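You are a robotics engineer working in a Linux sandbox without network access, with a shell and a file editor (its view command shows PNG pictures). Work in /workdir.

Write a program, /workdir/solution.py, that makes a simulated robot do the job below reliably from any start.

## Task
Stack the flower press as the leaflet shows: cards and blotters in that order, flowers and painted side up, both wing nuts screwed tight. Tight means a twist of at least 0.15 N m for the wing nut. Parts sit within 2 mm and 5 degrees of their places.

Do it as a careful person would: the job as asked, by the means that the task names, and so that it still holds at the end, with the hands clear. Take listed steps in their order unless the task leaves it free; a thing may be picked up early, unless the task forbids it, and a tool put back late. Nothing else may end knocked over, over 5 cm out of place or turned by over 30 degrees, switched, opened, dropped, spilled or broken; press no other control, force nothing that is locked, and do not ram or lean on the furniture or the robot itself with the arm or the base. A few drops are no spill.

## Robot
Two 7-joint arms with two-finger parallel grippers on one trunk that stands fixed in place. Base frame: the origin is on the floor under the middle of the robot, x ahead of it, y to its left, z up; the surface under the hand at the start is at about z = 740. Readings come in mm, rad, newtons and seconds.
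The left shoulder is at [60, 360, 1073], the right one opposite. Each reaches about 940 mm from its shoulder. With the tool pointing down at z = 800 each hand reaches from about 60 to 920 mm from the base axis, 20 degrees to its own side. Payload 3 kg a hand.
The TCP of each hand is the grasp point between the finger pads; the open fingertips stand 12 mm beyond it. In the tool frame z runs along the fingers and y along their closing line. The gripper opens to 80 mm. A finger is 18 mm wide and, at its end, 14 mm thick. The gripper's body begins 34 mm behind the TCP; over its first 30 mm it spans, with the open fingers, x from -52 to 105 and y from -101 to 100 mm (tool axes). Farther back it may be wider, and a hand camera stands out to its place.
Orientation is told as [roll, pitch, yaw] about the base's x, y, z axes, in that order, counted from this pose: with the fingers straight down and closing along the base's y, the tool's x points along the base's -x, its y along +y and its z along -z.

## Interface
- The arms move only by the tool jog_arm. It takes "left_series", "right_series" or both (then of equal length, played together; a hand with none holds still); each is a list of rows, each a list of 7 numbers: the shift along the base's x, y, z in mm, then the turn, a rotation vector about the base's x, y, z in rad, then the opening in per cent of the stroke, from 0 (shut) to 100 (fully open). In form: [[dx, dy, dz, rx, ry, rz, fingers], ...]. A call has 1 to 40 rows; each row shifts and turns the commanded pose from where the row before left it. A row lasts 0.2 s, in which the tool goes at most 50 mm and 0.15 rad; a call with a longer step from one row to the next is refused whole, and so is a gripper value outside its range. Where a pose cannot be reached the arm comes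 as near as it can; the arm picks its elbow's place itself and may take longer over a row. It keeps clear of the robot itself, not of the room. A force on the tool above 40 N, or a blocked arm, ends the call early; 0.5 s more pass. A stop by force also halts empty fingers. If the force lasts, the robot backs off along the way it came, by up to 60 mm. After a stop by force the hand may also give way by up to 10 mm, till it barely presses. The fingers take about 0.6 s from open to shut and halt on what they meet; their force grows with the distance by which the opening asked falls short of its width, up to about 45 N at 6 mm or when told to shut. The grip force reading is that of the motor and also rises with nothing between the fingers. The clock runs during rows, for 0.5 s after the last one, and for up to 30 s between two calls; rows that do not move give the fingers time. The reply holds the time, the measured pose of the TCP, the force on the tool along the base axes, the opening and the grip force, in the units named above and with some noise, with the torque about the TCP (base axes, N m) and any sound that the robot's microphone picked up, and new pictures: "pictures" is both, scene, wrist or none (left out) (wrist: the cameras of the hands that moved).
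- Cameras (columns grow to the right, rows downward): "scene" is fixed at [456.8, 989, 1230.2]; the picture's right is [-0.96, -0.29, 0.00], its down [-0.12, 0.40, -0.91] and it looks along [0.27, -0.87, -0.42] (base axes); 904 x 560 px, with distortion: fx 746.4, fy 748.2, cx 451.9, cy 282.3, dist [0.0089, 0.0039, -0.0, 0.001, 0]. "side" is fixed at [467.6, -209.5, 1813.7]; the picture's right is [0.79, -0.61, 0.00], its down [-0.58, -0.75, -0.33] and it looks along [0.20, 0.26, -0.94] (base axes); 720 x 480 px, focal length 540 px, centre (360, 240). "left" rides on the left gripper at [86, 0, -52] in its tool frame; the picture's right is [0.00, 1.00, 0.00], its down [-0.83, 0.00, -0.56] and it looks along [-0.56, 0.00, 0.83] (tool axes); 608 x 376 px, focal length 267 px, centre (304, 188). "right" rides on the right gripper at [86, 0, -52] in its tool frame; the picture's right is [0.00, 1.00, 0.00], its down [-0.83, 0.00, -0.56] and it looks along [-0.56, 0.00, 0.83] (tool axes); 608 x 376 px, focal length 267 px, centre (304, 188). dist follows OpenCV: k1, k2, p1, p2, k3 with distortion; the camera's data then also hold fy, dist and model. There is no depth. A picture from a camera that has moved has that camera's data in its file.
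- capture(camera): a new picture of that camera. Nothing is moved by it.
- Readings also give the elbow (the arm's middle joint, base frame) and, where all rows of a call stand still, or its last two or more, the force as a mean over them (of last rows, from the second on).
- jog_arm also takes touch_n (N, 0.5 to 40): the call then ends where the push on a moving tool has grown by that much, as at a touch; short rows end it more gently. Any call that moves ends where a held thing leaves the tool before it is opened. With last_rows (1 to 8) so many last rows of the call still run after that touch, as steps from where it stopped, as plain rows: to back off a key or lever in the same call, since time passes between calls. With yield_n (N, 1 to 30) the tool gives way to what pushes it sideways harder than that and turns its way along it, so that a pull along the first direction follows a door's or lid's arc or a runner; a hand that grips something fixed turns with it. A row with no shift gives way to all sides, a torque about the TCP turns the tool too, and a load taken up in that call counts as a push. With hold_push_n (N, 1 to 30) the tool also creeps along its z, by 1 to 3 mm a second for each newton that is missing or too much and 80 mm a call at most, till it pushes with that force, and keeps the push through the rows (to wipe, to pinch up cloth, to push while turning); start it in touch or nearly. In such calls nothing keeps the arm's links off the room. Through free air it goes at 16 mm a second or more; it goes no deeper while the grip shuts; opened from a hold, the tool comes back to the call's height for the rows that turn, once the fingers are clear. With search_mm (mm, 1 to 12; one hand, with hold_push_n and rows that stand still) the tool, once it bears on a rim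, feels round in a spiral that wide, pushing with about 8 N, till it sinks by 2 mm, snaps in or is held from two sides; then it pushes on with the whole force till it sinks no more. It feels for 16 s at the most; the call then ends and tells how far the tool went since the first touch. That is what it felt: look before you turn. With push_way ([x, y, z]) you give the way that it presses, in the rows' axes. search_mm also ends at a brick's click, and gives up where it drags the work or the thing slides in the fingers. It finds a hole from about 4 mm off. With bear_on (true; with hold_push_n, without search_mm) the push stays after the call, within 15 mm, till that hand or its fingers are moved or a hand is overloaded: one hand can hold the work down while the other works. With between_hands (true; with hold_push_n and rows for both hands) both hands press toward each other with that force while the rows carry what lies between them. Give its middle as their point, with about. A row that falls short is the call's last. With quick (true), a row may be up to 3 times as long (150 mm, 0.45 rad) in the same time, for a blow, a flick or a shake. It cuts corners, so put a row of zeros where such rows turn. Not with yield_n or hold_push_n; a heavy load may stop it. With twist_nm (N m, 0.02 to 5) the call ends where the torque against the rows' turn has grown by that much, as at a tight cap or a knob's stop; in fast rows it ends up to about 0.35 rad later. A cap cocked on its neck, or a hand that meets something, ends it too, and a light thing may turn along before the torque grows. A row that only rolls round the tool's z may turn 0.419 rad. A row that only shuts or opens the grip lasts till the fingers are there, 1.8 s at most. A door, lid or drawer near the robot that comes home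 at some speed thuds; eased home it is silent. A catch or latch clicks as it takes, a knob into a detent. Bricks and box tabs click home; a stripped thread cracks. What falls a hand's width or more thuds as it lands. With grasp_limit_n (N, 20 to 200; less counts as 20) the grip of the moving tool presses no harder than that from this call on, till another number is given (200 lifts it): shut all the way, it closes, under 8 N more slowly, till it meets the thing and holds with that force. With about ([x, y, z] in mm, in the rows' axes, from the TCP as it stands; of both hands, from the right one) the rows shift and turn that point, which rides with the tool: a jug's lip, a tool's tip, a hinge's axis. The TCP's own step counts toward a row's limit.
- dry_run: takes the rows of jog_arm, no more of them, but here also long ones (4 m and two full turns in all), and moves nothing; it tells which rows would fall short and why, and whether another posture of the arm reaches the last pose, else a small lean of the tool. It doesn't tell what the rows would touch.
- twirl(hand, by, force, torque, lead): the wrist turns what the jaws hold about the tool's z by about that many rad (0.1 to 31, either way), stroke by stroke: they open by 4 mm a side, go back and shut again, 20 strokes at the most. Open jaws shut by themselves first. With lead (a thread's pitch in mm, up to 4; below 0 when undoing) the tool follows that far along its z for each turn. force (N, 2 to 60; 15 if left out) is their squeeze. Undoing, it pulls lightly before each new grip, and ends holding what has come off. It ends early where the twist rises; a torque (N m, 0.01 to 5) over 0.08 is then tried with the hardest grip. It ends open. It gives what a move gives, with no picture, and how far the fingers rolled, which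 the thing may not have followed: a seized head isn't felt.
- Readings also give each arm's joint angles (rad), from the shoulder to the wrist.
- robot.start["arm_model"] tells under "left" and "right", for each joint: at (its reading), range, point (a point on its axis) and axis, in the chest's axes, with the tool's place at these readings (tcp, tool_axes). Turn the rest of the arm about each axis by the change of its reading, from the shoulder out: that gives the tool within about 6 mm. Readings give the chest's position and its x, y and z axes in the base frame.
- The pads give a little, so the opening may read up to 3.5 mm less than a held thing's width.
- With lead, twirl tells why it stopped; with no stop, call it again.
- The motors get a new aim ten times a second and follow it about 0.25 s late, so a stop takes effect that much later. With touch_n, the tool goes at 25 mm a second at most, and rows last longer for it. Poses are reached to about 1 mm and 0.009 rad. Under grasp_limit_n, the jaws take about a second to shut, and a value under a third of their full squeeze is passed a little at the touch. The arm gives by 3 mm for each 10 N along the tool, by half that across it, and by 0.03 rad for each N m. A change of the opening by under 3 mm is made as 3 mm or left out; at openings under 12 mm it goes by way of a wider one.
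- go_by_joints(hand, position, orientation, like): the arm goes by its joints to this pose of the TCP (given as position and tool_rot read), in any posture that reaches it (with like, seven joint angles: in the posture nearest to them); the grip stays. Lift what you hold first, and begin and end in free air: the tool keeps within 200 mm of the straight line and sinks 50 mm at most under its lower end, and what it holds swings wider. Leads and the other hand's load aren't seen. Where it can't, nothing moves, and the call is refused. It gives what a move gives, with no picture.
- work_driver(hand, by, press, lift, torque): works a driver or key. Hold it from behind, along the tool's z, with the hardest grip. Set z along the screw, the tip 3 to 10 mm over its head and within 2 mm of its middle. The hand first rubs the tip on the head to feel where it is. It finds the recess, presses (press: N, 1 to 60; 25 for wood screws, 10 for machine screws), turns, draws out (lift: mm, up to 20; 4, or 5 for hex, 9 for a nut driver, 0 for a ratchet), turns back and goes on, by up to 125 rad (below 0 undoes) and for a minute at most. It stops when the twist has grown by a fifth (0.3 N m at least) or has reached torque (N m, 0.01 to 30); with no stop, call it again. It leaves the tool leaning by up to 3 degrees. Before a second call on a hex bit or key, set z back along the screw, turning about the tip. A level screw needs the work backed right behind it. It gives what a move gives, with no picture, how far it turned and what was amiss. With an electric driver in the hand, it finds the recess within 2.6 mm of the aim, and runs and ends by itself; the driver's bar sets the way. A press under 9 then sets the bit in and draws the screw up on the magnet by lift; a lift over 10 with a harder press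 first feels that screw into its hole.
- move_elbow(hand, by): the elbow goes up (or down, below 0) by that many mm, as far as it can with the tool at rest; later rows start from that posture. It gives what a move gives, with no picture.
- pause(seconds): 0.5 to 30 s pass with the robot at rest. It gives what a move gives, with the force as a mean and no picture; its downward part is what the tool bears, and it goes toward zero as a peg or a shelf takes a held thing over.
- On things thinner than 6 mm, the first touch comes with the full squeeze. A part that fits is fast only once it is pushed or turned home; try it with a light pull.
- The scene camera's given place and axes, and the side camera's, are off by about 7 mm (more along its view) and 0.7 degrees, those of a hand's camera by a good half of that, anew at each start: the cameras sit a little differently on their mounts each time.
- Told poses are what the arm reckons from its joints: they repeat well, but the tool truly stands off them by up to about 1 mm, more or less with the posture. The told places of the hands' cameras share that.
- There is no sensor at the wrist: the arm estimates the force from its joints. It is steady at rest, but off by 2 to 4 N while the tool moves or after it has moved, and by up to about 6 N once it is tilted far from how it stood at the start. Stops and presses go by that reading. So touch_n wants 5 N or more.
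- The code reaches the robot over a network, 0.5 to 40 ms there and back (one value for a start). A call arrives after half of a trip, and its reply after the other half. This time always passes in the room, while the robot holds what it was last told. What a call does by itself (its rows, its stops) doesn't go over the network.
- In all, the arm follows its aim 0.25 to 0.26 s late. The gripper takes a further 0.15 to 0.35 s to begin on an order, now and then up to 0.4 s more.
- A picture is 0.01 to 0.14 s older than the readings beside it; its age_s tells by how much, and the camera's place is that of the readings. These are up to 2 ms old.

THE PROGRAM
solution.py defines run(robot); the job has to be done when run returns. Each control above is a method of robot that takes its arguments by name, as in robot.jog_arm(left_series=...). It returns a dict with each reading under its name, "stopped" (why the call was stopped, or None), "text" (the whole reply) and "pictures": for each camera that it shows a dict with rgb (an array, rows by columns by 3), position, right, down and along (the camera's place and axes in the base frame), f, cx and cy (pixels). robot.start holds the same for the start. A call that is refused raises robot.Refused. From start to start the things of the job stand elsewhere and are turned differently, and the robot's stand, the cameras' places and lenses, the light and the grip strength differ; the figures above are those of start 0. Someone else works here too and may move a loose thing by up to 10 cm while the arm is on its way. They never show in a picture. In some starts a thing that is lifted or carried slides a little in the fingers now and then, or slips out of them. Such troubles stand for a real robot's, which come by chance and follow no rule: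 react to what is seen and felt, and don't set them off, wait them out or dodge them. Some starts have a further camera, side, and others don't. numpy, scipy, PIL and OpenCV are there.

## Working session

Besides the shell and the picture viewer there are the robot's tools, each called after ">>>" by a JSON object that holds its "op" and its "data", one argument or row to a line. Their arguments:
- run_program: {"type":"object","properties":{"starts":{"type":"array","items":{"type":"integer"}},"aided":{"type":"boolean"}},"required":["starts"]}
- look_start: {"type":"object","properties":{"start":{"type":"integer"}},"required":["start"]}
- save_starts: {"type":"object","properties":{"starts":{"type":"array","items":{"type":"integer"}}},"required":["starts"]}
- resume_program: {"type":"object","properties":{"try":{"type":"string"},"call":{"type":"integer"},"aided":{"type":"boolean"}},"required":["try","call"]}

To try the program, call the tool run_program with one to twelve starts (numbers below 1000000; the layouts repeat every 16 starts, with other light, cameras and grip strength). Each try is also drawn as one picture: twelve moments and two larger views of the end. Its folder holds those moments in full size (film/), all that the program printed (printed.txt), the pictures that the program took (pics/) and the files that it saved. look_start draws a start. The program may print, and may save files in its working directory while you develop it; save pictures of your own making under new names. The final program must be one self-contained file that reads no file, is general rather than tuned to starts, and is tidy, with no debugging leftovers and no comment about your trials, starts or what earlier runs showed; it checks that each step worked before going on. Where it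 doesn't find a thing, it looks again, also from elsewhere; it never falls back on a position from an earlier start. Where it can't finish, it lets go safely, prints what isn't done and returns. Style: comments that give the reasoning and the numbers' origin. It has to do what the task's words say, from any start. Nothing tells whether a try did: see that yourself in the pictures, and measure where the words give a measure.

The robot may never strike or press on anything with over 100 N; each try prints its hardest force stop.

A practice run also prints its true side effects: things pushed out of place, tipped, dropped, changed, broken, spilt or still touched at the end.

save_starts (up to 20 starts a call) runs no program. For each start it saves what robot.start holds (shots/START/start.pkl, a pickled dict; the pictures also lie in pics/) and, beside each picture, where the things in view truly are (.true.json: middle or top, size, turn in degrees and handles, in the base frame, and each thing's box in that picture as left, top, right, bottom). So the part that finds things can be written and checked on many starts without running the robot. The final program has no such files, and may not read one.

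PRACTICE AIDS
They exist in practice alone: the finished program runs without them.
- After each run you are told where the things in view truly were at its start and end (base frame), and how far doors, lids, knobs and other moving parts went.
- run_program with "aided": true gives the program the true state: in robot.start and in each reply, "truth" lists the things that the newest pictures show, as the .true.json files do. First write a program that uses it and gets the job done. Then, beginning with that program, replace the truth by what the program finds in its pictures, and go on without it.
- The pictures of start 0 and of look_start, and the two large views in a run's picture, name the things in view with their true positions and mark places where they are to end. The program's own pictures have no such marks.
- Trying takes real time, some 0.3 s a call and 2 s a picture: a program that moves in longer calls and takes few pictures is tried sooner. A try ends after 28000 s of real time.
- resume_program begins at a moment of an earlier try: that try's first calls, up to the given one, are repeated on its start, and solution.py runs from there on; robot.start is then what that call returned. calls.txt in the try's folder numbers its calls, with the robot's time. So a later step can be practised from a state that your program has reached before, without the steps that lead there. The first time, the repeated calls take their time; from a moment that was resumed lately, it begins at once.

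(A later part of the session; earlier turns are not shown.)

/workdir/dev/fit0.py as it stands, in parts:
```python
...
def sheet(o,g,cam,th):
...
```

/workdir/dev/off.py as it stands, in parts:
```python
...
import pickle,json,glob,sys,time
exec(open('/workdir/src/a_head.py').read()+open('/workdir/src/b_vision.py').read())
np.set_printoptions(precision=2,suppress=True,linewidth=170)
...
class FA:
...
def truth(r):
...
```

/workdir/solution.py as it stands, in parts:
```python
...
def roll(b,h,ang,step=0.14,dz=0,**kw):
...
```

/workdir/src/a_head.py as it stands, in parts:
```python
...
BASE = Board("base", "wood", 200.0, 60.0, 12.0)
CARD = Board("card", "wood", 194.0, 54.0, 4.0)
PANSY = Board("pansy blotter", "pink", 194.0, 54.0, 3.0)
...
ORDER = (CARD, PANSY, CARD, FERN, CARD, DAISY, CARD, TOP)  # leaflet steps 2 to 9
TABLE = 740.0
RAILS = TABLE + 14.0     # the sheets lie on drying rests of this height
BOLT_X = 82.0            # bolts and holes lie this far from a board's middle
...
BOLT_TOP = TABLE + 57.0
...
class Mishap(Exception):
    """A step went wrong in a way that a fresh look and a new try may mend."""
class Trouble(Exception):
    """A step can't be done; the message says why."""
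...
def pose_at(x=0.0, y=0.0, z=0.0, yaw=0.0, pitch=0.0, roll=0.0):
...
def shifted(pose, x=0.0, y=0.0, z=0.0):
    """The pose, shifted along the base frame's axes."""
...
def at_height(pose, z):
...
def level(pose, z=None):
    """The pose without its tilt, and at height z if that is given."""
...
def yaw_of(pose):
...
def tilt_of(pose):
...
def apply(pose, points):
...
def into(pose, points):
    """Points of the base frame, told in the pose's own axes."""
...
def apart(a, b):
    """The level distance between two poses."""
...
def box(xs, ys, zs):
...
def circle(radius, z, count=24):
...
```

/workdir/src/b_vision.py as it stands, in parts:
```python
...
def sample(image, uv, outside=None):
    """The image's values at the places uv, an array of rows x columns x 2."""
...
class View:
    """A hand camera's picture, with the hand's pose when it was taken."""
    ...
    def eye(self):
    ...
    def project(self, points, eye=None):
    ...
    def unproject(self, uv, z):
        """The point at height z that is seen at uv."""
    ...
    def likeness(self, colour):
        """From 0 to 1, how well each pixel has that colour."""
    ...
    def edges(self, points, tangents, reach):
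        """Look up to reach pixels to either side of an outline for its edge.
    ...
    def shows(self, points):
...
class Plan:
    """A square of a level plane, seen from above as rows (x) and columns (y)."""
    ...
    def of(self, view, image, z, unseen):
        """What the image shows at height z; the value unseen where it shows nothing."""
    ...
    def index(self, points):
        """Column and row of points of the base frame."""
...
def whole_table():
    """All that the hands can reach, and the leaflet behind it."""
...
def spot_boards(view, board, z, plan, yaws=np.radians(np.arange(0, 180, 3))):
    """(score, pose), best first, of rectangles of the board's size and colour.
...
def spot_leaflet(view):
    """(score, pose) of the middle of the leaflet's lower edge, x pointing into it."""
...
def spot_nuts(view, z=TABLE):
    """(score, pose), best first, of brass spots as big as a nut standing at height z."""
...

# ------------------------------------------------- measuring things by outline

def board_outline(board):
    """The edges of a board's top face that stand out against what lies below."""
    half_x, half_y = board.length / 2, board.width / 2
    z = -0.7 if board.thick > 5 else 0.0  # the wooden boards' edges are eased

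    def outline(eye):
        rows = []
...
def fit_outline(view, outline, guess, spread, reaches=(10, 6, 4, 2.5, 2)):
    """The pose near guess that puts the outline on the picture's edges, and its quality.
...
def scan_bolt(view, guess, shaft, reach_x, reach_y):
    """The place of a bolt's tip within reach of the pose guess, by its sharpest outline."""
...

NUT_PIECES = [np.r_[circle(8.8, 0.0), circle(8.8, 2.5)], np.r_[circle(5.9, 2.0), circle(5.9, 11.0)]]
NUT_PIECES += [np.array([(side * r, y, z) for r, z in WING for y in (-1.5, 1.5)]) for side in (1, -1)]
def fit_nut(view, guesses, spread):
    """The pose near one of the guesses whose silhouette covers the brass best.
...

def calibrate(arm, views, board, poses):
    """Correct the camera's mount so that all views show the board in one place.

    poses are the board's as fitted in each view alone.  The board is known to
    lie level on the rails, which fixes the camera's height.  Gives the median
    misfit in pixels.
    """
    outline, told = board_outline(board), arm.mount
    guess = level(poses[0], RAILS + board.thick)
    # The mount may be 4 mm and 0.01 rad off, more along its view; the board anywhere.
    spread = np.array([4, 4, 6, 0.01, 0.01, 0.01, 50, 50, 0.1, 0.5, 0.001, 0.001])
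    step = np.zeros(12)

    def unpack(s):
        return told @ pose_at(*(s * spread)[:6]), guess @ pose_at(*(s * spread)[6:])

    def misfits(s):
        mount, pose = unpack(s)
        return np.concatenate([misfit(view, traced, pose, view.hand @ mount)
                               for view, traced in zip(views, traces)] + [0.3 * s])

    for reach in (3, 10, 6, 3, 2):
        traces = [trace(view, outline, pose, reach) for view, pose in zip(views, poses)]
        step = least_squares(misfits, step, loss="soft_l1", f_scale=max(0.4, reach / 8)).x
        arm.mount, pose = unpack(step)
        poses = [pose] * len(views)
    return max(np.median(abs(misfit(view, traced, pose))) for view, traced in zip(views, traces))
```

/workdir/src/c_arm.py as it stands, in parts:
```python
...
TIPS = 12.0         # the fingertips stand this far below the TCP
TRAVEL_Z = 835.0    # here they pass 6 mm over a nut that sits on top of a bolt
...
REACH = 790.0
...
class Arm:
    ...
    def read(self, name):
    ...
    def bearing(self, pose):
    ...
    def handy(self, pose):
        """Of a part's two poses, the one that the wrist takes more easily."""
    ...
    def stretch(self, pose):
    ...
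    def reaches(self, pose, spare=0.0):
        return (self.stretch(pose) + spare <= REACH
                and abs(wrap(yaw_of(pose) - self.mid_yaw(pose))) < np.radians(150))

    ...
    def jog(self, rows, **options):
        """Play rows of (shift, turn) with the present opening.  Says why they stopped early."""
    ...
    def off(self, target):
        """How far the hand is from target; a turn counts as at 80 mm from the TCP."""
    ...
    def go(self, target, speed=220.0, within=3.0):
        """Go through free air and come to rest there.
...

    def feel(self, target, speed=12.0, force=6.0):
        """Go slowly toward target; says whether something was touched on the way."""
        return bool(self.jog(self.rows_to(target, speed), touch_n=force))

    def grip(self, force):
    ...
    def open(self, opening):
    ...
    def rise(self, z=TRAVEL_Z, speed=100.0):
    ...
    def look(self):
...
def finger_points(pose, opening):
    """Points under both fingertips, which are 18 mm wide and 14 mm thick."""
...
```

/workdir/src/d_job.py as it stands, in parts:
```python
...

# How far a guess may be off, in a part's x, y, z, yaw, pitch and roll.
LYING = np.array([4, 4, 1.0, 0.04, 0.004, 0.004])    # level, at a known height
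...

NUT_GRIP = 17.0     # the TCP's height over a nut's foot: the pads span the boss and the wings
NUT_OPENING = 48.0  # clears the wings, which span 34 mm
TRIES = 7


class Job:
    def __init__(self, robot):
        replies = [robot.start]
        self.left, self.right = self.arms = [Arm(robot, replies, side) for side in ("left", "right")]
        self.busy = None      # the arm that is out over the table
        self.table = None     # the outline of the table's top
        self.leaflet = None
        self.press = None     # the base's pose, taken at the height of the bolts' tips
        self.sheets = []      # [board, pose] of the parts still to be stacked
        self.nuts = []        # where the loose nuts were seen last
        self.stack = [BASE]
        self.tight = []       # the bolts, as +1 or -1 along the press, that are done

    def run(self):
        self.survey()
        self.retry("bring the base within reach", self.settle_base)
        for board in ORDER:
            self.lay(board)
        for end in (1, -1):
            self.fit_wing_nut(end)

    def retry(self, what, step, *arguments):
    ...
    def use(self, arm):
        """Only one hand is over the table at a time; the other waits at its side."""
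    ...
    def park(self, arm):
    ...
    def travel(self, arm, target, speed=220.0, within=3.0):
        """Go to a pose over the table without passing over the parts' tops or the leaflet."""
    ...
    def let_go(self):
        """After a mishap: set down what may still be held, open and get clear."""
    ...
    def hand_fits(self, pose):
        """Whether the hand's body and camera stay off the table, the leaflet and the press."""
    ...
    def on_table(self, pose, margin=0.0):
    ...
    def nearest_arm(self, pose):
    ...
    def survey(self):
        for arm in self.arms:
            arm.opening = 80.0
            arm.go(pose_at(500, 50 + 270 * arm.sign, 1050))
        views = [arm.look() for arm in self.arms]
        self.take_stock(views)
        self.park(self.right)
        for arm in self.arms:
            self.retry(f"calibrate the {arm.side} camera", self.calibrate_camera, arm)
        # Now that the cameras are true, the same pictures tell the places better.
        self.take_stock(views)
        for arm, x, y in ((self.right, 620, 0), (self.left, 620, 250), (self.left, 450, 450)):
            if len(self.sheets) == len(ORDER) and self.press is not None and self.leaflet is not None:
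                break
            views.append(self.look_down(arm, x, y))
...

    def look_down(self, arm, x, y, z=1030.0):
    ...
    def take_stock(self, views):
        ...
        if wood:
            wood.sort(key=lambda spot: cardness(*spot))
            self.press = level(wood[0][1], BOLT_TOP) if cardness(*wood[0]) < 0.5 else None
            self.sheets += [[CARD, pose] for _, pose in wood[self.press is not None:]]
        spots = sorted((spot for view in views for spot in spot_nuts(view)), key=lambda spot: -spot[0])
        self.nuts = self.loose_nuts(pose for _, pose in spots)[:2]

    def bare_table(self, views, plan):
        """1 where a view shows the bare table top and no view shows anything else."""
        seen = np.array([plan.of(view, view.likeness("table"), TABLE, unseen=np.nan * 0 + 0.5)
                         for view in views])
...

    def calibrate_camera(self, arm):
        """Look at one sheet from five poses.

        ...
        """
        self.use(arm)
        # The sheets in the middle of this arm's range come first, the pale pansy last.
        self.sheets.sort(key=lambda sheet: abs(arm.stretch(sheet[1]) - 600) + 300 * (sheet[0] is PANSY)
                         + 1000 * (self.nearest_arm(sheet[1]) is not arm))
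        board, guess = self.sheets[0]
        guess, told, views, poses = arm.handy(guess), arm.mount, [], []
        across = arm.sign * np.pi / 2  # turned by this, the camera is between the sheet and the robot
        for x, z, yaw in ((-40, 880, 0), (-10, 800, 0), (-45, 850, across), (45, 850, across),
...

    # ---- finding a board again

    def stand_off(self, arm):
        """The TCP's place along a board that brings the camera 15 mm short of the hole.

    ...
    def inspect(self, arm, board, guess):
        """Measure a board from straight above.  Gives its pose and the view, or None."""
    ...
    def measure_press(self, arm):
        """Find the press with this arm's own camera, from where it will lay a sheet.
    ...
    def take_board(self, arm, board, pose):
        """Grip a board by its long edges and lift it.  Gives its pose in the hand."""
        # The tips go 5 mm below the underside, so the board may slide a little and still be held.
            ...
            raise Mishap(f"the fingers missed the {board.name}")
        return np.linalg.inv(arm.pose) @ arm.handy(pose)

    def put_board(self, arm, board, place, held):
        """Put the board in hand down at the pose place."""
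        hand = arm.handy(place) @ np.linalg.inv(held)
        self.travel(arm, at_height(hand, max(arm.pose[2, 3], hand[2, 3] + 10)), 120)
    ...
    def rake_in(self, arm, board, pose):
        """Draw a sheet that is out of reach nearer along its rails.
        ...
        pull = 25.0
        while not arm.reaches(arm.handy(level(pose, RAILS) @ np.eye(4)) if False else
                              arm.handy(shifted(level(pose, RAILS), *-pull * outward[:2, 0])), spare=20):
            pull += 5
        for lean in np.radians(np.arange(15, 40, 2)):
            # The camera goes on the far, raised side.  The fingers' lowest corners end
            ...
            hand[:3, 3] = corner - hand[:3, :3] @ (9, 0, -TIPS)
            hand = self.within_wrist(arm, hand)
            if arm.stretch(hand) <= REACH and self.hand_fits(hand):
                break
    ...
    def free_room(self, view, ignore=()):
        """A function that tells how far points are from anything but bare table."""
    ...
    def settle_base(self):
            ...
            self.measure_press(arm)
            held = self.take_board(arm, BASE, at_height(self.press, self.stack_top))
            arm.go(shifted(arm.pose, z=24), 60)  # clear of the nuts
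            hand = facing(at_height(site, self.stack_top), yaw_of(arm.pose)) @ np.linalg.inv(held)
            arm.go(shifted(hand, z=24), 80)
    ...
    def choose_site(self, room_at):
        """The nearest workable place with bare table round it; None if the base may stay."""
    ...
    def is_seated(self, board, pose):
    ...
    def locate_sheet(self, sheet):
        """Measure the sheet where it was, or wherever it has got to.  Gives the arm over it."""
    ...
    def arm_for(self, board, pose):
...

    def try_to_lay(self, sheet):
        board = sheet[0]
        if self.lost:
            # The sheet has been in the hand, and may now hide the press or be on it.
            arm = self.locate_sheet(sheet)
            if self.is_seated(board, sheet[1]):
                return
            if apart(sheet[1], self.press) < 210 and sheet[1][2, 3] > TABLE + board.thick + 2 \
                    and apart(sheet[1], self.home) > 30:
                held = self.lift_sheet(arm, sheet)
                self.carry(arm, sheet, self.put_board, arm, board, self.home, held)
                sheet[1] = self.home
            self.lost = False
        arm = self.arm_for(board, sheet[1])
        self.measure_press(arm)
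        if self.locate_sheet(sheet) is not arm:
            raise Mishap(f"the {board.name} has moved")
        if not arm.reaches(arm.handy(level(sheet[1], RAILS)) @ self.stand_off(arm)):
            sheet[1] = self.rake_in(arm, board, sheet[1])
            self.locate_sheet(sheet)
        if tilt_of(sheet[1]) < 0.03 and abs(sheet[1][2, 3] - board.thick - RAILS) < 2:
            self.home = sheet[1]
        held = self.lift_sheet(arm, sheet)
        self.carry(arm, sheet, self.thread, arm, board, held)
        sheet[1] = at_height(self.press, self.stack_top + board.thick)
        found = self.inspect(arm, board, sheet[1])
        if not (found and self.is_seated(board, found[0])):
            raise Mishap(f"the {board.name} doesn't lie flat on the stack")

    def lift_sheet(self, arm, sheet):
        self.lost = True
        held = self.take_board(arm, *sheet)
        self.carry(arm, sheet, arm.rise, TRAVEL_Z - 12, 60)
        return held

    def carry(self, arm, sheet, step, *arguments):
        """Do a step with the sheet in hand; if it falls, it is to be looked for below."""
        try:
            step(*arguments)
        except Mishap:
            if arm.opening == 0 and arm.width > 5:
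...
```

```bash
cd /workdir; python3 - <<'E'
s=open('src/b_vision.py').read()
a=s.index('NUT_PIECES = ')
s=s[:a]+'''def has_colour(view, board, pose):
    """Whether the board's border, which is free of flowers, has its colour at this pose."""
    border = apply(pose, box(np.linspace(-90, 90, 19), (4 - board.width / 2, board.width / 2 - 4), (0,)))
    border = border[view.shows(border)]
    return len(border) > 10 and sample(view.likeness(board.colour), view.project(border)[None]).mean() > 0.3


def measure_board(view, board, guess):
    """The pose of a board that lies within 45 mm of guess, and the quality of the fit."""
    def fits(z, spread, reaches):
        spots = spot_boards(view, board, z, Plan(*guess[:2, 3], 160),
                            yaw_of(guess) + np.radians(np.arange(-16, 17, 2)))
        starts = [pose for _, pose in spots if apart(pose, guess) < 45][:2] + [at_height(guess, z)]
        found = [fit_outline(view, board_outline(board), start, spread, reaches) for start in starts]
        return [fit for fit in found if has_colour(view, board, fit[0])]

    found = fits(guess[2, 3], LYING, (8, 5, 3, 2, 2))
    if all(quality < 0.85 for _, quality in found):  # perhaps it lies higher, lower or aslant
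        for z in TABLE + np.array([5, 20, 35, 50, 62]):
            found += [(pose, quality - 0.05) for pose, quality in fits(z, ANYHOW, (24, 16, 10, 6, 4, 2.5, 2))]
    return max(found, key=lambda fit: fit[1], default=(guess, 0.0))


def measure_held(view, board, held):
    """A board's pose in the hand, from its long edges and the hole under the camera."""
    fits = [fit_outline(view, board_outline(board), view.hand @ held @ pose_at(slide), IN_HAND,
                        (22, 14, 8, 4, 2.5, 2)) for slide in (0, 5, -5, 10)]
    pose, quality = max(fits, key=lambda fit: fit[1])
    if quality < 0.75:
        raise Mishap("it can't be measured in the hand")
    return np.linalg.inv(view.hand) @ pose


def locate_bolts(view, top, board):
    """The pose midway between the bolts' tips, given that of the board they stand in.

    The camera is over the near bolt.  The far one shows only from the side,
    about as surely as its hole tells where it is, so the two are averaged.
    """
    holes = [level(top, BOLT_TOP) @ pose_at(end * BOLT_X) for end in (-1, 1)]
    shaft = min(BOLT_TOP - top[2, 3] - 2, 25)
    near, far = scan_bolt(view, holes[0], shaft, 1.2, 1.2), holes[1][:3, 3]
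    if board is not BASE:
        far = (far + scan_bolt(view, holes[1], shaft, 0.0, 1.2)) / 2
    return pose_at(*near, np.arctan2(*(far - near)[1::-1])) @ pose_at(BOLT_X)


def redness(view, pose):
    """How red a wooden rectangle is for its yellowness: 0.4 for the base, 0.6 for a card."""
    points = apply(pose, box(np.linspace(-65, 65, 14), np.linspace(-18, 18, 7), (0,)))
    tone = np.median(sample(view.tone, view.project(points)[None])[0], axis=0)
    return tone[0] / max(tone[1], 0.1)


'''+s[a:]
s=s.replace('''# ------------------------------------------------- measuring things by outline
''','''# ------------------------------------------------- measuring things by outline

# How far a guess may be off, in a part's x, y, z, yaw, pitch and roll.
LYING = np.array([4, 4, 1.0, 0.04, 0.004, 0.004])    # level, at a known height
ANYHOW = np.array([6, 6, 8.0, 0.06, 0.08, 0.04])     # after a fall
IN_HAND = np.array([4, 0.6, 3.0, 0.01, 0.06, 0.01])  # the jaws leave only x, z and pitch free

''')
open('src/b_vision.py','w').write(s)

s=open('src/c_arm.py').read()
s=s.replace("np.radians(150))","np.radians(156))")
open('src/c_arm.py','w').write(s)

s=open('src/d_job.py').read()
a=s.index('# How far a guess'); b=s.index('NUT_GRIP =')
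s=s[:a]+s[b:]
s=s.replace("unseen=np.nan * 0 + 0.5","unseen=0.5")
s=s.replace('''            wood.sort(key=lambda spot: cardness(*spot))
            self.press = level(wood[0][1], BOLT_TOP) if cardness(*wood[0]) < 0.5 else None
            self.sheets += [[CARD, pose] for _, pose in wood[self.press is not None:]]
''','''            wood.sort(key=lambda spot: redness(*spot))
            self.press = level(wood[0][1], BOLT_TOP)
            self.sheets += [[CARD, pose] for _, pose in wood[1:]]
''')
s=s.replace('''            self.retry(f"calibrate the {arm.side} camera", self.calibrate_camera, arm)
''','''            # The sheets in the middle of this arm's range come first, the pale pansy last.
            sheets = sorted(self.sheets, key=lambda sheet: abs(arm.stretch(sheet[1]) - 600)
                            + 300 * (sheet[0] is PANSY))
            if not any(self.calibrate_camera(arm, *sheet) for sheet in sheets[:4]):
                raise Trouble(f"could not calibrate the {arm.side} camera")
''')
a=s.index('    def calibrate_camera'); b=s.index('    # ---- finding a board again')
s=s[:a]+'''    def calibrate_camera(self, arm, board, guess):
        """Look at one sheet from five poses; says whether the views agree.

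        Turning the hand shows where the camera sits, changing the height shows
        how it is tilted, and shifting sideways shows how it is turned.
        """
        self.use(arm)
        guess, told, views, poses = arm.handy(guess), arm.mount, [], []
        across = arm.sign * np.pi / 2  # turned by this, the camera is between the sheet and the robot
        for x, z, yaw in ((-40, 880, 0), (-15, 815, 0), (-50, 850, across), (50, 850, across),
                          (20, 835, 2 * across)):
            hand = level(guess, z) @ pose_at(x, yaw=yaw)
            if not arm.reaches(hand):
                continue
            self.travel(arm, hand)
            views.append(arm.look())
            spots = spot_boards(views[-1], board, RAILS + board.thick, Plan(*guess[:2, 3], 150),
                                yaw_of(guess) + np.radians(np.arange(-12, 13, 2)))
            spots = [pose for _, pose in spots if apart(pose, guess) < 35]
            if not spots:
                return False
            poses.append(fit_outline(views[-1], board_outline(board), spots[0],
                                     np.array([4, 4, 6, 0.03, 0.015, 0.015]), (16, 10, 6, 3, 2))[0])
            if len(poses) == 1:
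                guess = poses[0]
        if len(views) > 3 and calibrate(arm, views, board, poses) < 0.7:
            return True
        arm.mount = told
        return False

'''+s[b:]
s=s.replace('''        while not arm.reaches(arm.handy(level(pose, RAILS) @ np.eye(4)) if False else
                              arm.handy(shifted(level(pose, RAILS), *-pull * outward[:2, 0])), spare=20):
''','''        while arm.stretch(shifted(level(pose), *-pull * outward[:2, 0])) > REACH - 20:
''').replace("            hand = self.within_wrist(arm, hand)\n            if arm.stretch(hand) <= REACH and","            if arm.reaches(hand) and").replace("np.arange(15, 40, 2)","np.arange(12, 35, 2)")
# the pose in the hand is kept on the job
s=s.replace('''Grip a board by its long edges and lift it.  Gives its pose in the hand."""''','''Grip a board by its long edges."""''')
s=s.replace("        return np.linalg.inv(arm.pose) @ arm.handy(pose)\n","        self.held = np.linalg.inv(arm.pose) @ arm.handy(pose) @ pose_at(y=into(arm.handy(pose), arm.pose[:3, 3])[1])\n")
s=s.replace("def put_board(self, arm, board, place, held):","def put_board(self, arm, board, place):").replace("hand = arm.handy(place) @ np.linalg.inv(held)","hand = arm.handy(place) @ np.linalg.inv(self.held)")
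s=s.replace("held = self.take_board(arm, BASE","self.take_board(arm, BASE").replace("yaw_of(arm.pose)) @ np.linalg.inv(held)","yaw_of(arm.pose)) @ np.linalg.inv(self.held)")
s=s.replace("        self.tight = []  ","        self.held = None      # the pose, in the hand's axes, of the board in hand\n        self.home = None      # where the sheet being laid may be put back\n        self.lost = False     # whether that sheet has been taken up already\n        self.turned = 0.0     # how far the nut being screwed on has been turned\n        self.tight = []  ")
a=s.index('    def try_to_lay')
s=s[:a]+'''    def try_to_lay(self, sheet):
        board = sheet[0]
        if self.lost:
            # The sheet has been in the hand, and may now be on the press or hide it.
            arm = self.locate_sheet(sheet)
            if self.is_seated(board, sheet[1]):
                return
            if apart(sheet[1], self.home) > 30 and (apart(sheet[1], self.press) < 190 or not on_rails(*sheet)):
                self.carry(arm, sheet, self.put_board, self.home)
                sheet[1] = self.home
        arm = self.arm_for(board, sheet[1])
        self.measure_press(arm)
        if self.locate_sheet(sheet) is not arm:
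            raise Mishap(f"the {board.name} has moved")
        if not arm.reaches(arm.handy(level(sheet[1])) @ self.stand_off(arm)):
            sheet[1] = self.rake_in(arm, board, sheet[1])
            self.locate_sheet(sheet)
        if on_rails(*sheet) and apart(sheet[1], self.press) > 100:
            self.home = sheet[1]
        self.carry(arm, sheet, self.thread)
        sheet[1] = at_height(self.press, self.stack_top + board.thick)
        found = self.inspect(arm, board, sheet[1])
        if not (found and self.is_seated(board, found[0])):
            raise Mishap(f"the {board.name} doesn't lie flat on the stack")

    def carry(self, arm, sheet, step, *arguments):
        """Take the sheet up and do step with it.

        If that fails with the sheet still in hand, it goes back to its rest;
        if it has fallen, it is to be looked for under the hand.
        """
        board, self.lost = sheet[0], True
        self.take_board(arm, *sheet)
        try:
            arm.rise(CARRY_Z, 60)
            try:
                step(arm, board, *arguments)
            except Mishap:
                if arm.opening == 0 and arm.width > board.width - 5:
                    arm.rise(CARRY_Z, 40)
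                    self.put_board(arm, board, self.home)
                raise
        except Mishap:
            sheet[1] = level(arm.pose @ self.held, RAILS + board.thick)
            raise

    def thread(self, arm, board):
        """Bring the held sheet's holes over the bolts, lower it down them and let it go."""
        press = arm.handy(self.press)

        def hand_for(underside, nudge=np.eye(4)):
            return at_height(press, underside + board.thick) @ nudge @ np.linalg.inv(self.held)

        self.travel(arm, at_height(hand_for(BOLT_TOP), CARRY_Z), 150)
        # If it catches, the far hole, which can't be seen, is the likelier one to be off.
        for far, along in ((0, 0), (1.2, 0), (-1.2, 0), (0, 1), (0, -1)):
            self.held = measure_held(arm.look(), board, self.held)
            if tilt_of(self.held) > 0.07:  # to level it, the camera would have to dip onto a bolt
                raise Mishap("it hangs askew in the fingers")
            nudge = pose_at(along, far / 2, yaw=far / (2 * BOLT_X))
            arm.go(hand_for(BOLT_TOP + 4, nudge), 60, within=0.3)
            touched = arm.feel(shifted(arm.pose, z=-12), speed=8)
            view = arm.look()
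            now, quality = fit_outline(view, board_outline(board), view.hand @ self.held,
                                       IN_HAND * (0.1, 1, 1, 1, 1, 1), (22, 14, 8, 4, 2.5, 2))
            # A hole that missed its bolt tips the sheet or pushes it up in the fingers.
            holes = apply(now, [(-BOLT_X, 0, -board.thick), (BOLT_X, 0, -board.thick)])
            if holes[:, 2].max() < BOLT_TOP - (2.5 if touched else 4):
                break
            arm.go(shifted(arm.pose, z=BOLT_TOP + 8 - holes[:, 2].min()), 40)
        else:
            raise Mishap("its holes don't go over the bolts")
        # The fingers are as far apart as the sheets below are wide, so they stop above them.
        lowest = min(holes[:, 2].min(), arm.pose[2, 3] - TIPS)
        arm.feel(shifted(arm.pose, z=self.stack_top + 1.5 - lowest), speed=22, force=8)
        arm.open(board.width + 10)
        arm.rise()

'''
s=s.replace("TRIES = 7\n","CARRY_Z = 822.0     # a sheet in hand then passes 18 mm over the bolts\nTRIES = 7\n\n\ndef on_rails(board, pose):\n    return tilt_of(pose) < 0.03 and abs(pose[2, 3] - board.thick - RAILS) < 2\n")
s=s.replace("            self.fit_wing_nut(end)\n","            self.turned = 0.0\n            self.retry(\"screw a wing nut on\", self.fit_wing_nut, end)\n            self.tight.append(end)\n")
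open('src/d_job.py','w').write(s)
E
cat > src/e_nuts.py <<'E'
    # ---- the wing nuts

    def loose_nuts(self, spots):
        """Of brass spots, best first, those that are on the table and not part of something."""
        kept = []
        for pose in spots:
            painted = any((abs(into(sheet, pose[:3, 3])[:2]) < (100, 30)).all() for _, sheet in self.sheets)
            if self.on_table(pose) and not painted and all(apart(pose, other) > 25 for other in kept):
                kept.append(pose)
        return kept

    def find_nut(self, end):
        """A loose nut's pose and a view of the table round it."""
        self.nuts.sort(key=lambda nut: apart(nut, self.bolt(end)))
        places = [(*nut[:2, 3], 930) for nut in self.nuts] + [(650, y, 1030) for y in (50, 300, -200)]
        for x, y, z in places:
            view = self.look_down(self.nearest_arm(pose_at(x, y)), min(x - 30, 760), y, z)
            found = []
            for floor in (TABLE, self.stack_top):  # a nut may have fallen on the top board
                for guess in self.loose_nuts(pose for _, pose in spot_nuts(view, floor)):
                    on_press = (abs(into(self.press, guess[:3, 3])[:2]) < (100, 28)).all()
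                    if on_press == (floor > TABLE) and not self.is_fitted(view, guess):
                        found.append(measure_nut(view, guess))
            found = [pose for pose, overlap in found if overlap > 0.62]
            if found:
                return min(found, key=lambda nut: apart(nut, pose_at(x, y))), view
        raise Mishap("no loose wing nut is to be seen")

    def is_fitted(self, view, spot):
        """Whether a brass spot is one of the nuts that are on their bolts already."""
        seen = view.unproject(view.project(apply(spot, (0, 0, 9))), self.stack_top + 9)
        return any(np.linalg.norm(seen[:2] - self.bolt(end)[:2, 3]) < 16 for end in self.tight)

    def nut_grasps(self, nut, arms, turns=(0,), leans=(0,)):
        """(arm, hand pose) for all grasps of the nut that are in reach and hit nothing."""
        for lean in np.radians(leans):
            for turn in np.radians(turns):
                for arm in arms:
                    ahead = arm.handy(level(nut) @ pose_at(yaw=turn))
                    for hand in (ahead, ahead @ pose_at(yaw=np.pi)):
                        hand = hand @ pose_at(z=NUT_GRIP + 4 * abs(lean), pitch=lean)
                        if arm.reaches(hand) and self.hand_fits(hand):
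                            yield arm, hand

    def take_nut(self, arm, nut, hand, opening):
        """Look at the nut from just above the grasp, correct the grasp by that, and grip."""
        grasp = np.linalg.inv(nut) @ hand
        self.use(arm)
        arm.opening = 60.0
        self.travel(arm, at_height(hand, TRAVEL_Z))
        arm.go(shifted(hand, z=36) if self.hand_fits(shifted(hand, z=36)) else arm.pose, 120)
        seen, overlap = fit_nut(arm.look(), [nut], np.array([3, 3, 0, 0.2, 0, 0]))
        if overlap < 0.7 or apart(seen, nut) > 6:
            raise Mishap("the nut is not where it was")
        hand = seen @ grasp
        arm.opening = opening
        arm.go(shifted(hand, z=18), 60, within=0.3)
        arm.feel(shifted(arm.pose, z=-18), speed=20)
        arm.grip(30)
        if not 8 < arm.width < 37:
            raise Mishap("the fingers missed the nut")

    def fetch_nut(self, nut, view, arms):
        """Shift a nut that can't be taken squarely where it is to a place where it can."""
        room_at = self.free_room(view, [apply(nut, circle(30, 0))])
        # The closing pads swing wings that are up to 30 degrees off into line; at 90 they pinch their tips.
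        grasps = self.nut_grasps(nut, sorted(self.arms, key=lambda arm: arm.stretch(nut)),
                                 (0, 15, -15, 90, 30, -30), (0, 8, -8, 16, 22, 28, 32))
        arm, hand = next(((arm, hand) for arm, hand in grasps
                          if nut[2, 3] > TABLE or room_at(finger_points(hand, 42)) > 0), (None, None))
        if arm is None:
            raise Mishap("there is no room to take the nut")
        self.take_nut(arm, nut, hand, 42.0)
        hand = arm.pose
        wings = yaw_of(hand) + (np.pi / 2 if arm.width > 22 else 0)
        steps = np.arange(-300, 301, 15.0)
        for shift in sorted(box(steps, steps, (TABLE - nut[2, 3],)), key=np.linalg.norm):
            place, there = pose_at(*(nut[:3, 3] + shift), wings), shifted(hand, *shift)
            if (room_at(place[None, :3, 3]) > 38 and arm.reaches(there) and self.hand_fits(there)
                    and all(any(self.nut_grasps(shifted(place, x, y), arms))
                            for x, y in ((12, 12), (12, -12), (-12, 12), (-12, -12)))):
                break
        else:
            raise Mishap("there is no free place for the nut")
        way = np.linspace(nut[:3, 3], place[:3, 3], 20)
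        skim = room_at(way) > 25 and all(self.hand_fits(shifted(hand, *(point - way[0]))) for point in way)
        high = hand[2, 3] + 5 if skim else TRAVEL_Z
        arm.go(at_height(hand, high), 60)
        arm.go(at_height(there, high), 80)
        arm.go(shifted(there, z=5), 60)
        arm.feel(there, speed=8)
        arm.open(NUT_OPENING)
        arm.rise()
        self.nuts = [other for other in self.nuts if apart(other, nut) > 30] + [place]

    def fit_wing_nut(self, end):
        arm = self.nearest_arm(self.bolt(end))
        self.measure_press(arm)
        if not self.turned:
            arms = [arm for arm in self.arms if arm.stretch(self.bolt(end)) < REACH - 20] or [arm]
            for _ in range(3):
                nut, view = self.find_nut(end)
                room_at = self.free_room(view, [apply(nut, circle(30, 0))])
                grasp = next((grasp for grasp in self.nut_grasps(nut, sorted(arms, key=lambda arm: arm.stretch(nut)))
                              if nut[2, 3] > TABLE or room_at(finger_points(grasp[1], 24)) > 0), None)
                if grasp:
                    break
                self.fetch_nut(nut, view, arms)
            else:
                raise Mishap("the nut can't be taken squarely")
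            arm = grasp[0]
            self.take_nut(arm, nut, grasp[1], 24.0)
            self.start_nut(arm, end, nut)
            self.nuts = [other for other in self.nuts if apart(other, nut) > 30]
        self.screw_down(arm, end)

    def start_nut(self, arm, end, origin):
        """Set the nut in hand on the bolt's tip and give it its first half turn."""
        taken = arm.pose
        nominal = pose_at(z=-NUT_GRIP)
        in_hand = np.array([2, 0, 2, 0, 0.12, 0])
        before = np.linalg.inv(taken) @ fit_nut(arm.look(), [taken @ nominal], in_hand)[0]
        bolt = self.bolt(end)
        # From this yaw both wrists can turn half round; the look is across the arm, so it needs no more reach.
        over = pose_at(*bolt[:3, 3], arm.bearing(bolt) + np.pi / 2)
        try:
            arm.rise(speed=60)
            self.travel(arm, at_height(over, TRAVEL_Z) @ pose_at(-arm.mount[0, 3] - 15), 150)
        except Mishap:
            self.nuts.append(level(arm.pose, TABLE))
            raise
        view = arm.look()
        over[:3, 3] = scan_bolt(view, over, 7, 3.0, 3.0)
        after = np.linalg.inv(view.hand) @ fit_nut(view, [view.hand @ before], in_hand)[0]
        held = after @ np.linalg.inv(before) @ nominal
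        print("  nut in hand", before[:3, 3].round(1), after[:3, 3].round(1), np.degrees([tilt_of(before), tilt_of(after)]).round(1), "tip", into(bolt, over[:3, 3]).round(1))
        held = nominal
        # The jaws centre the nut sideways, so it is likelier to be off along the wings.
        for x, y in ((0, 0), (1.4, 0), (-1.4, 0), (0, 1.3), (0, -1.3), (2.8, 0), (-2.8, 0),
                     (1.4, 1.3), (1.4, -1.3), (-1.4, 1.3), (-1.4, -1.3)):
            hand = over @ pose_at(x, y) @ np.linalg.inv(held)
            arm.go(shifted(hand, z=3), 60, within=0.3)
            arm.feel(shifted(arm.pose, z=-9.5), speed=5, force=5)
            print("  nut try", x, y, "sunk %.1f" % (hand[2, 3] - arm.pose[2, 3]))
            if hand[2, 3] - arm.pose[2, 3] > 2.4:  # the bore takes the tip 4 mm deep; a miss stays on top
                break
        else:
            self.travel(arm, at_height(taken, TRAVEL_Z))
            arm.go(shifted(taken, z=8), 80)
            arm.feel(taken)
            arm.open(NUT_OPENING)
            raise Mishap("the nut doesn't go on the bolt")
        self.turn_nut(arm, np.pi, 0.2, push=6)
        arm.open(NUT_OPENING)

    def turn_nut(self, arm, angle, step, push, **options):
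        """Turn clockwise, pushing down.  Says whether the twist stopped it."""
        count, start = int(np.ceil(angle / step)), yaw_of(arm.pose)
        stopped = arm.jog([(0, 0, 0, 0, 0, -angle / count)] * count, hold_push_n=push, **options)
        self.turned += (start - yaw_of(arm.pose) + 0.1) % (2 * np.pi) - 0.1
        return bool(stopped)

    def nut_on_bolt(self, arm, end):
        """The pose of the nut on this bolt, or None."""
        bolt = self.bolt(end)
        arm.opening = 60.0
        self.travel(arm, pose_at(*bolt[:2, 3], TRAVEL_Z, arm.bearing(bolt) - np.pi / 2) @ pose_at(50))
        nut, overlap = measure_nut(arm.look(), at_height(bolt, self.nut_foot))
        print("  on bolt", into(bolt, nut[:3, 3]).round(1), "%.2f" % overlap, "turned %.1f" % (self.turned / np.pi))
        return nut if overlap > 0.7 and apart(nut, bolt) < 6 else None

    @property
    def nut_foot(self):
        """A nut catches 6 turns, of 1 mm each, over the finished stack."""
        return self.stack_top + max(6.0 - self.turned / (2 * np.pi), 0.0)

    def screw_down(self, arm, end):
        """Run the nut down in half turns and tighten it.

        Nothing holds the press but its friction on the table, so near the seat
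        the hand bears down with 26 N, which holds 0.6 N m, and turns in short
        steps.  The arm's twist reading has an offset that changes with the
        posture; the true twist is what goes away when the fingers open.
        """
        self.use(arm)
        nut = self.nut_on_bolt(arm, end)
        if nut is None:
            self.turned = 0.0
            self.nuts.append(level(self.bolt(end), TABLE))
            raise Mishap("the nut has not stayed on the bolt")
        middle, wings = arm.bearing(nut), yaw_of(nut)
        while self.turned < 18 * np.pi:
            # The wrist turns from 90 degrees left of the bearing to 90 degrees right of it.
            ahead = (wings - middle + np.radians(70)) % np.pi - np.radians(70)
            hand = pose_at(*nut[:2, 3], self.nut_foot + NUT_GRIP, middle + ahead)
            arm.opening = NUT_OPENING
            if apart(arm.pose, hand) > 10:
                arm.go(at_height(hand, TRAVEL_Z))
            else:
                arm.roll_back(hand)
            arm.go(hand, 60, within=0.7)
            near_seat = self.turned > 8.3 * np.pi
            arm.grip(200 if near_seat else 30)
            if abs(arm.width - 11.2) > 3:
                raise Mishap("the fingers missed the nut's boss")
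            angle, resisted = ahead + np.pi / 2, False
            if near_seat:
                least, count = arm.twist, int(np.ceil(angle / 0.45))
                for _ in range(count):
                    resisted = self.turn_nut(arm, angle / count, 0.08, push=26, twist_nm=0.4)
                    least = min(least, arm.twist)
                    print("    %.2f tw %.2f F %s z %.1f w %.1f" % (self.turned / np.pi, arm.twist, arm.read("contact_force"), arm.pose[2, 3], arm.width), resisted)
                    if resisted or arm.twist - least > 0.3:
                        break
            else:
                self.turn_nut(arm, angle, 0.2, push=6)
            loaded, wings = arm.twist, yaw_of(arm.pose)
            arm.open(NUT_OPENING)
            print("  stroke %.2f" % (self.turned / np.pi), "twist %.2f" % (loaded - arm.twist), arm.pose[:3, 3].round(1))
            if near_seat and loaded - arm.twist > 0.27:
                arm.rise()
                return
        raise Trouble("a wing nut turns without getting tight")

    def leave(self):
        """Let go of whatever is held and take both hands away from the table."""
        if self.busy is not None:
            if self.busy.opening == 0:
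                self.let_go()
            self.park(self.busy)


def run(robot):
    job = Job(robot)
    try:
        job.run()
        print("The press is stacked and both wing nuts are tight.")
    except (Trouble, Mishap, robot.Refused) as why:
        left = [board.name for board in ORDER[len(job.stack) - 1:]] + ["wing nut"] * (2 - len(job.tight))
        print(f"Stopped: {why}.  Not done: {', '.join(left)}.")
    try:
        job.leave()
    except (Mishap, robot.Refused) as why:
        print(f"The hand could not be taken away: {why}.")
E
python3 - <<'E'
s=open('/workdir/src/b_vision.py').read()
a=s.index('def calibrate(')
s=s[:a]+'''def measure_nut(view, guess):
    """The pose of an upright nut near guess, whichever way its wings point, and the overlap."""
    return fit_nut(view, [guess @ pose_at(yaw=yaw) for yaw in np.arange(12) * np.pi / 12],
                   np.array([5, 5, 0, 0.4, 0, 0]))


'''+s[a:]
open('/workdir/src/b_vision.py','w').write(s)
s=open('/workdir/src/c_arm.py').read()
s=s.replace('''    def feel(self''','''    def roll_back(self, target):
        """Turn counter-clockwise on the spot to target's yaw; a plain roll may go twice as fast."""
        angle = (yaw_of(target) - yaw_of(self.pose) + 1) % (2 * np.pi) - 1
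        count = int(abs(angle) / 0.3) + 1
        self.jog([(0, 0, 0, 0, 0, angle / count)] * count)

    def feel(self''')
open('/workdir/src/c_arm.py','w').write(s)
E
cat > dev/tail.py <<'E'


# ---- development harness (not part of the final program)
import pickle, traceback, time as _time
_run = run
def _ps(p): return '(%.1f,%.1f,%.1f y%.1f t%.1f)' % (*p[:3, 3], np.degrees(yaw_of(p)), np.degrees(tilt_of(p)))
class _Rec:
    def __init__(s, r): s.r = r; s.start = r.start; s.Refused = r.Refused; s.log = [('start', {}, s.strip(r.start))]; s.t = 0
    def strip(s, x):
        x = dict(x); x['pictures'] = {k: {**v, 'rgb': cv2.imencode('.png', v['rgb'])[1] if 0 else None} for k, v in (x.get('pictures') or {}).items()}; return x
    def __getattr__(s, n):
        def call(**kw):
            x = getattr(s.r, n)(**kw); s.log.append((n, kw, s.strip(x))); s.t = x.get('time_s', s.t); return x
        return call
def _trace(owner, name, fmt):
    f = owner[name] if isinstance(owner, dict) else getattr(owner, name)
    def g(*a, **k):
        r = f(*a, **k); print('[%d t%.0f] %s %s' % (len(_R.log) - 1, _R.t, name, fmt(r, *a))); return r
    owner.__setitem__(name, g) if isinstance(owner, dict) else setattr(owner, name, g)
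_G = globals()
_trace(_G, 'calibrate', lambda r, arm, *a: '%s %.2f %s' % (arm.side, r, arm.mount[:3, 3].round(1)))
_trace(_G, 'measure_board', lambda r, v, b, g: '%s %s q%.2f' % (b.name, _ps(r[0]), r[1]))
_trace(_G, 'measure_held', lambda r, v, b, h: '%s was %s' % (_ps(r), _ps(h)))
_trace(_G, 'locate_bolts', lambda r, v, t, b: '%s %s off %s' % (v.arm.side, _ps(r), into(t, apply(r, [(-82, 0, 0), (82, 0, 0)]))[:, :2].round(1).tolist()))
_trace(_G, 'measure_nut', lambda r, *a: '%s q%.2f' % (_ps(r[0]), r[1]))
_trace(Job, 'take_stock', lambda r, j, v: 'press %s leaflet %s sheets %d nuts %s' % (j.press is not None and _ps(j.press), j.leaflet is not None and _ps(j.leaflet), len(j.sheets), [n[:2, 3].round().tolist() for n in j.nuts]))
_trace(Job, 'choose_site', lambda r, *a: r is not None and _ps(r))
_trace(Job, 'rake_in', lambda r, *a: _ps(r))
_trace(Job, 'fetch_nut', lambda r, j, *a: _ps(j.nuts[-1]))
def run(robot):
    global _R
    _R = _Rec(robot)
    try: _run(_R)
    except Exception: print(traceback.format_exc()[-1500:])
    print('END t=%.0f calls=%d' % (_R.t, len(_R.log)))
    if not getattr(robot, 'replay', 0): pickle.dump(_R.log, open('log.pkl', 'wb'))
E
cat > build.sh <<'E'
#!/bin/sh
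# ./build.sh [dev]: joins the parts into solution.py
cd /workdir; cat src/a_head.py src/b_vision.py src/c_arm.py src/d_job.py src/e_nuts.py > solution.py
[ "$1" = dev ] && cat dev/tail.py >> solution.py
python3 -m py_compile solution.py && wc -l solution.py
E
chmod +x build.sh; ./build.sh dev; python3 -m pyflakes solution.py 2>&1 | head
cat > dev/t_stock.py <<'E'
import sys,pickle; sys.path.insert(0,'/workdir')
exec(open('/workdir/solution.py').read().split('# ---- development harness')[0])
import time
def ps(p): return '(%.0f,%.0f y%.0f)'%(*p[:2,3],np.degrees(yaw_of(p)))
for run in('008_start0','008_start1','008_start6','008_start8'):
    L=[l for l in pickle.load(open(f'/workdir/runs/{run}/log.pkl','rb')) if l[0]=='over']
    class R: start={**L[0][3],'pictures':{l[1]:l[2]['pictures'][l[1]] for l in L}}
    j=Job(R); t=time.time(); vs=[View(a,R.start['pictures'][a.side]) for a in j.arms]; j.take_stock(vs)
    print(run,'%.1fs'%(time.time()-t),'press',ps(j.press),'leaf',j.leaflet is not None and ps(j.leaflet),[(b.name[:4],ps(p)) for b,p in j.sheets],[ps(n) for n in j.nuts])
    if j.leaflet is not None:
        t=time.time(); j.press=shifted(j.press,60,0); ra=j.free_room(vs[0],[apply(j.press,box((-114,114),(-42,42),(0,))),apply(shifted(j.press,-60),box((-114,114),(-42,42),(0,)))]); s=j.choose_site(ra); print('  site',s is not None and ps(s),'%.1fs'%(time.time()-t))
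E
python3 dev/t_stock.py
```

```text
1500 solution.py
python3.13: No module named pyflakes
008_start0 11.0s press (631,141 y114) leaf (1010,82 y-24) [('pans', '(706,-144 y96)'), ('fern', '(538,-156 y96)'), ('dais', '(622,-150 y93)'), ('top ', '(787,-138 y93)'), ('card', '(850,435 y105)'), ('card', '(766,417 y102)'), ('card', '(682,399 y102)'), ('card', '(598,381 y102)')] ['(780,98 y0)', '(739,44 y0)']
  site (631,141 y114) 0.3s
008_start1 11.4s press (571,24 y57) leaf (630,-64 y30) [('pans', '(664,-285 y90)'), ('fern', '(493,-276 y90)'), ('dais', '(577,-282 y87)'), ('top ', '(745,-288 y90)'), ('card', '(673,258 y84)'), ('card', '(592,264 y84)'), ('card', '(505,273 y84)')] ['(651,-123 y0)', '(532,-325 y0)']Traceback (most recent call last):
  File "/workdir/dev/t_stock.py", line 11, in <module>
    t=time.time(); j.press=shifted(j.press,60,0); ra=j.free_room(vs[0],[apply(j.press,box((-114,114),(-42,42),(0,))),apply(shifted(j.press,-60),box((-114,114),(-42,42),(0,)))]); s=j.choose_site(ra); print('  site',s is not None and ps(s),'%.1fs'%(time.time()-t))
                                                                                                                                                                                    ~~~~~~~~~~~~~^^^^
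  File "<string>", line 1099, in choose_site
Trouble: found no free place for the base
```

```bash
cd /workdir; wc -l src/*; cat > dev/t_leaf.py <<'E'
from off import *
M=pickle.load(open('mounts.pkl','rb')); rows=[]
for run in('008_start0','008_start1'):
    L=[l for l in pickle.load(open(f'/workdir/runs/{run}/log.pkl','rb')) if l[0]=='over']; t=[]
    for _,h,r,d in L:
        a=FA(d,h,r['pictures'][h]); a.mount=M[run,h]; v=a.view(d,r['pictures'][h]); P=whole_table()
        uv=v.project(np.dstack([P.xy,np.full(P.xy.shape[:2],778.)]))
        t+=[(sample(v.rgb,uv)*sample(v.clear,uv,0.)[...,None]).astype('u1')[::-1,::-1], (255*np.dstack([P.of(v,v.likeness('wood'),778,0),P.of(v,v.likeness('green'),778,0),P.of(v,v.likeness('table'),778,0)])).astype('u1')[::-1,::-1]]
        print(run,h,[('%.2f'%s,ps(p)) for s,p in spot_leaflet(v)][:4],[(x['centre'],x['yaw']) for x in truth(r) if 'leaf' in x['name']])
    rows.append(np.hstack(t))
cv2.imwrite('../pics/m1.png',np.vstack(rows)[...,::-1])
E
cd dev; python3 t_leaf.py
```

```text
  136 src/a_head.py
  410 src/b_vision.py
  160 src/c_arm.py
  514 src/d_job.py
  244 src/e_nuts.py
 1464 total
008_start0 left [('0.47', '(722.4,-7.8,740.0 y4.0 t0.0)'), ('0.32', '(752.4,-160.8,740.0 y4.0 t0.0)'), ('0.30', '(808.9,101.2,740.0 y-26.0 t0.0)'), ('0.28', '(821.8,-321.8,740.0 y30.0 t0.0)')] []
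008_start0 right [('0.48', '(725.4,-34.8,740.0 y4.0 t0.0)'), ('0.30', '(818.8,69.8,740.0 y-30.0 t0.0)'), ('0.28', '(824.8,-339.8,740.0 y30.0 t0.0)'), ('0.28', '(752.4,-181.8,740.0 y4.0 t0.0)')] []
008_start1 left [('0.29', '(635.8,-66.8,740.0 y30.0 t0.0)'), ('0.29', '(689.8,-156.8,740.0 y30.0 t0.0)'), ('0.29', '(788.8,-330.8,740.0 y30.0 t0.0)'), ('0.11', '(864.1,18.2,740.0 y-14.0 t0.0)')] []
008_start1 right [('0.53', '(695.4,-346.2,740.0 y-4.0 t0.0)'), ('0.51', '(680.4,-420.0,740.0 y0.0 t0.0)'), ('0.48', '(689.4,-175.2,740.0 y-4.0 t0.0)'), ('0.29', '(763.9,-75.8,740.0 y-26.0 t0.0)')] []
```

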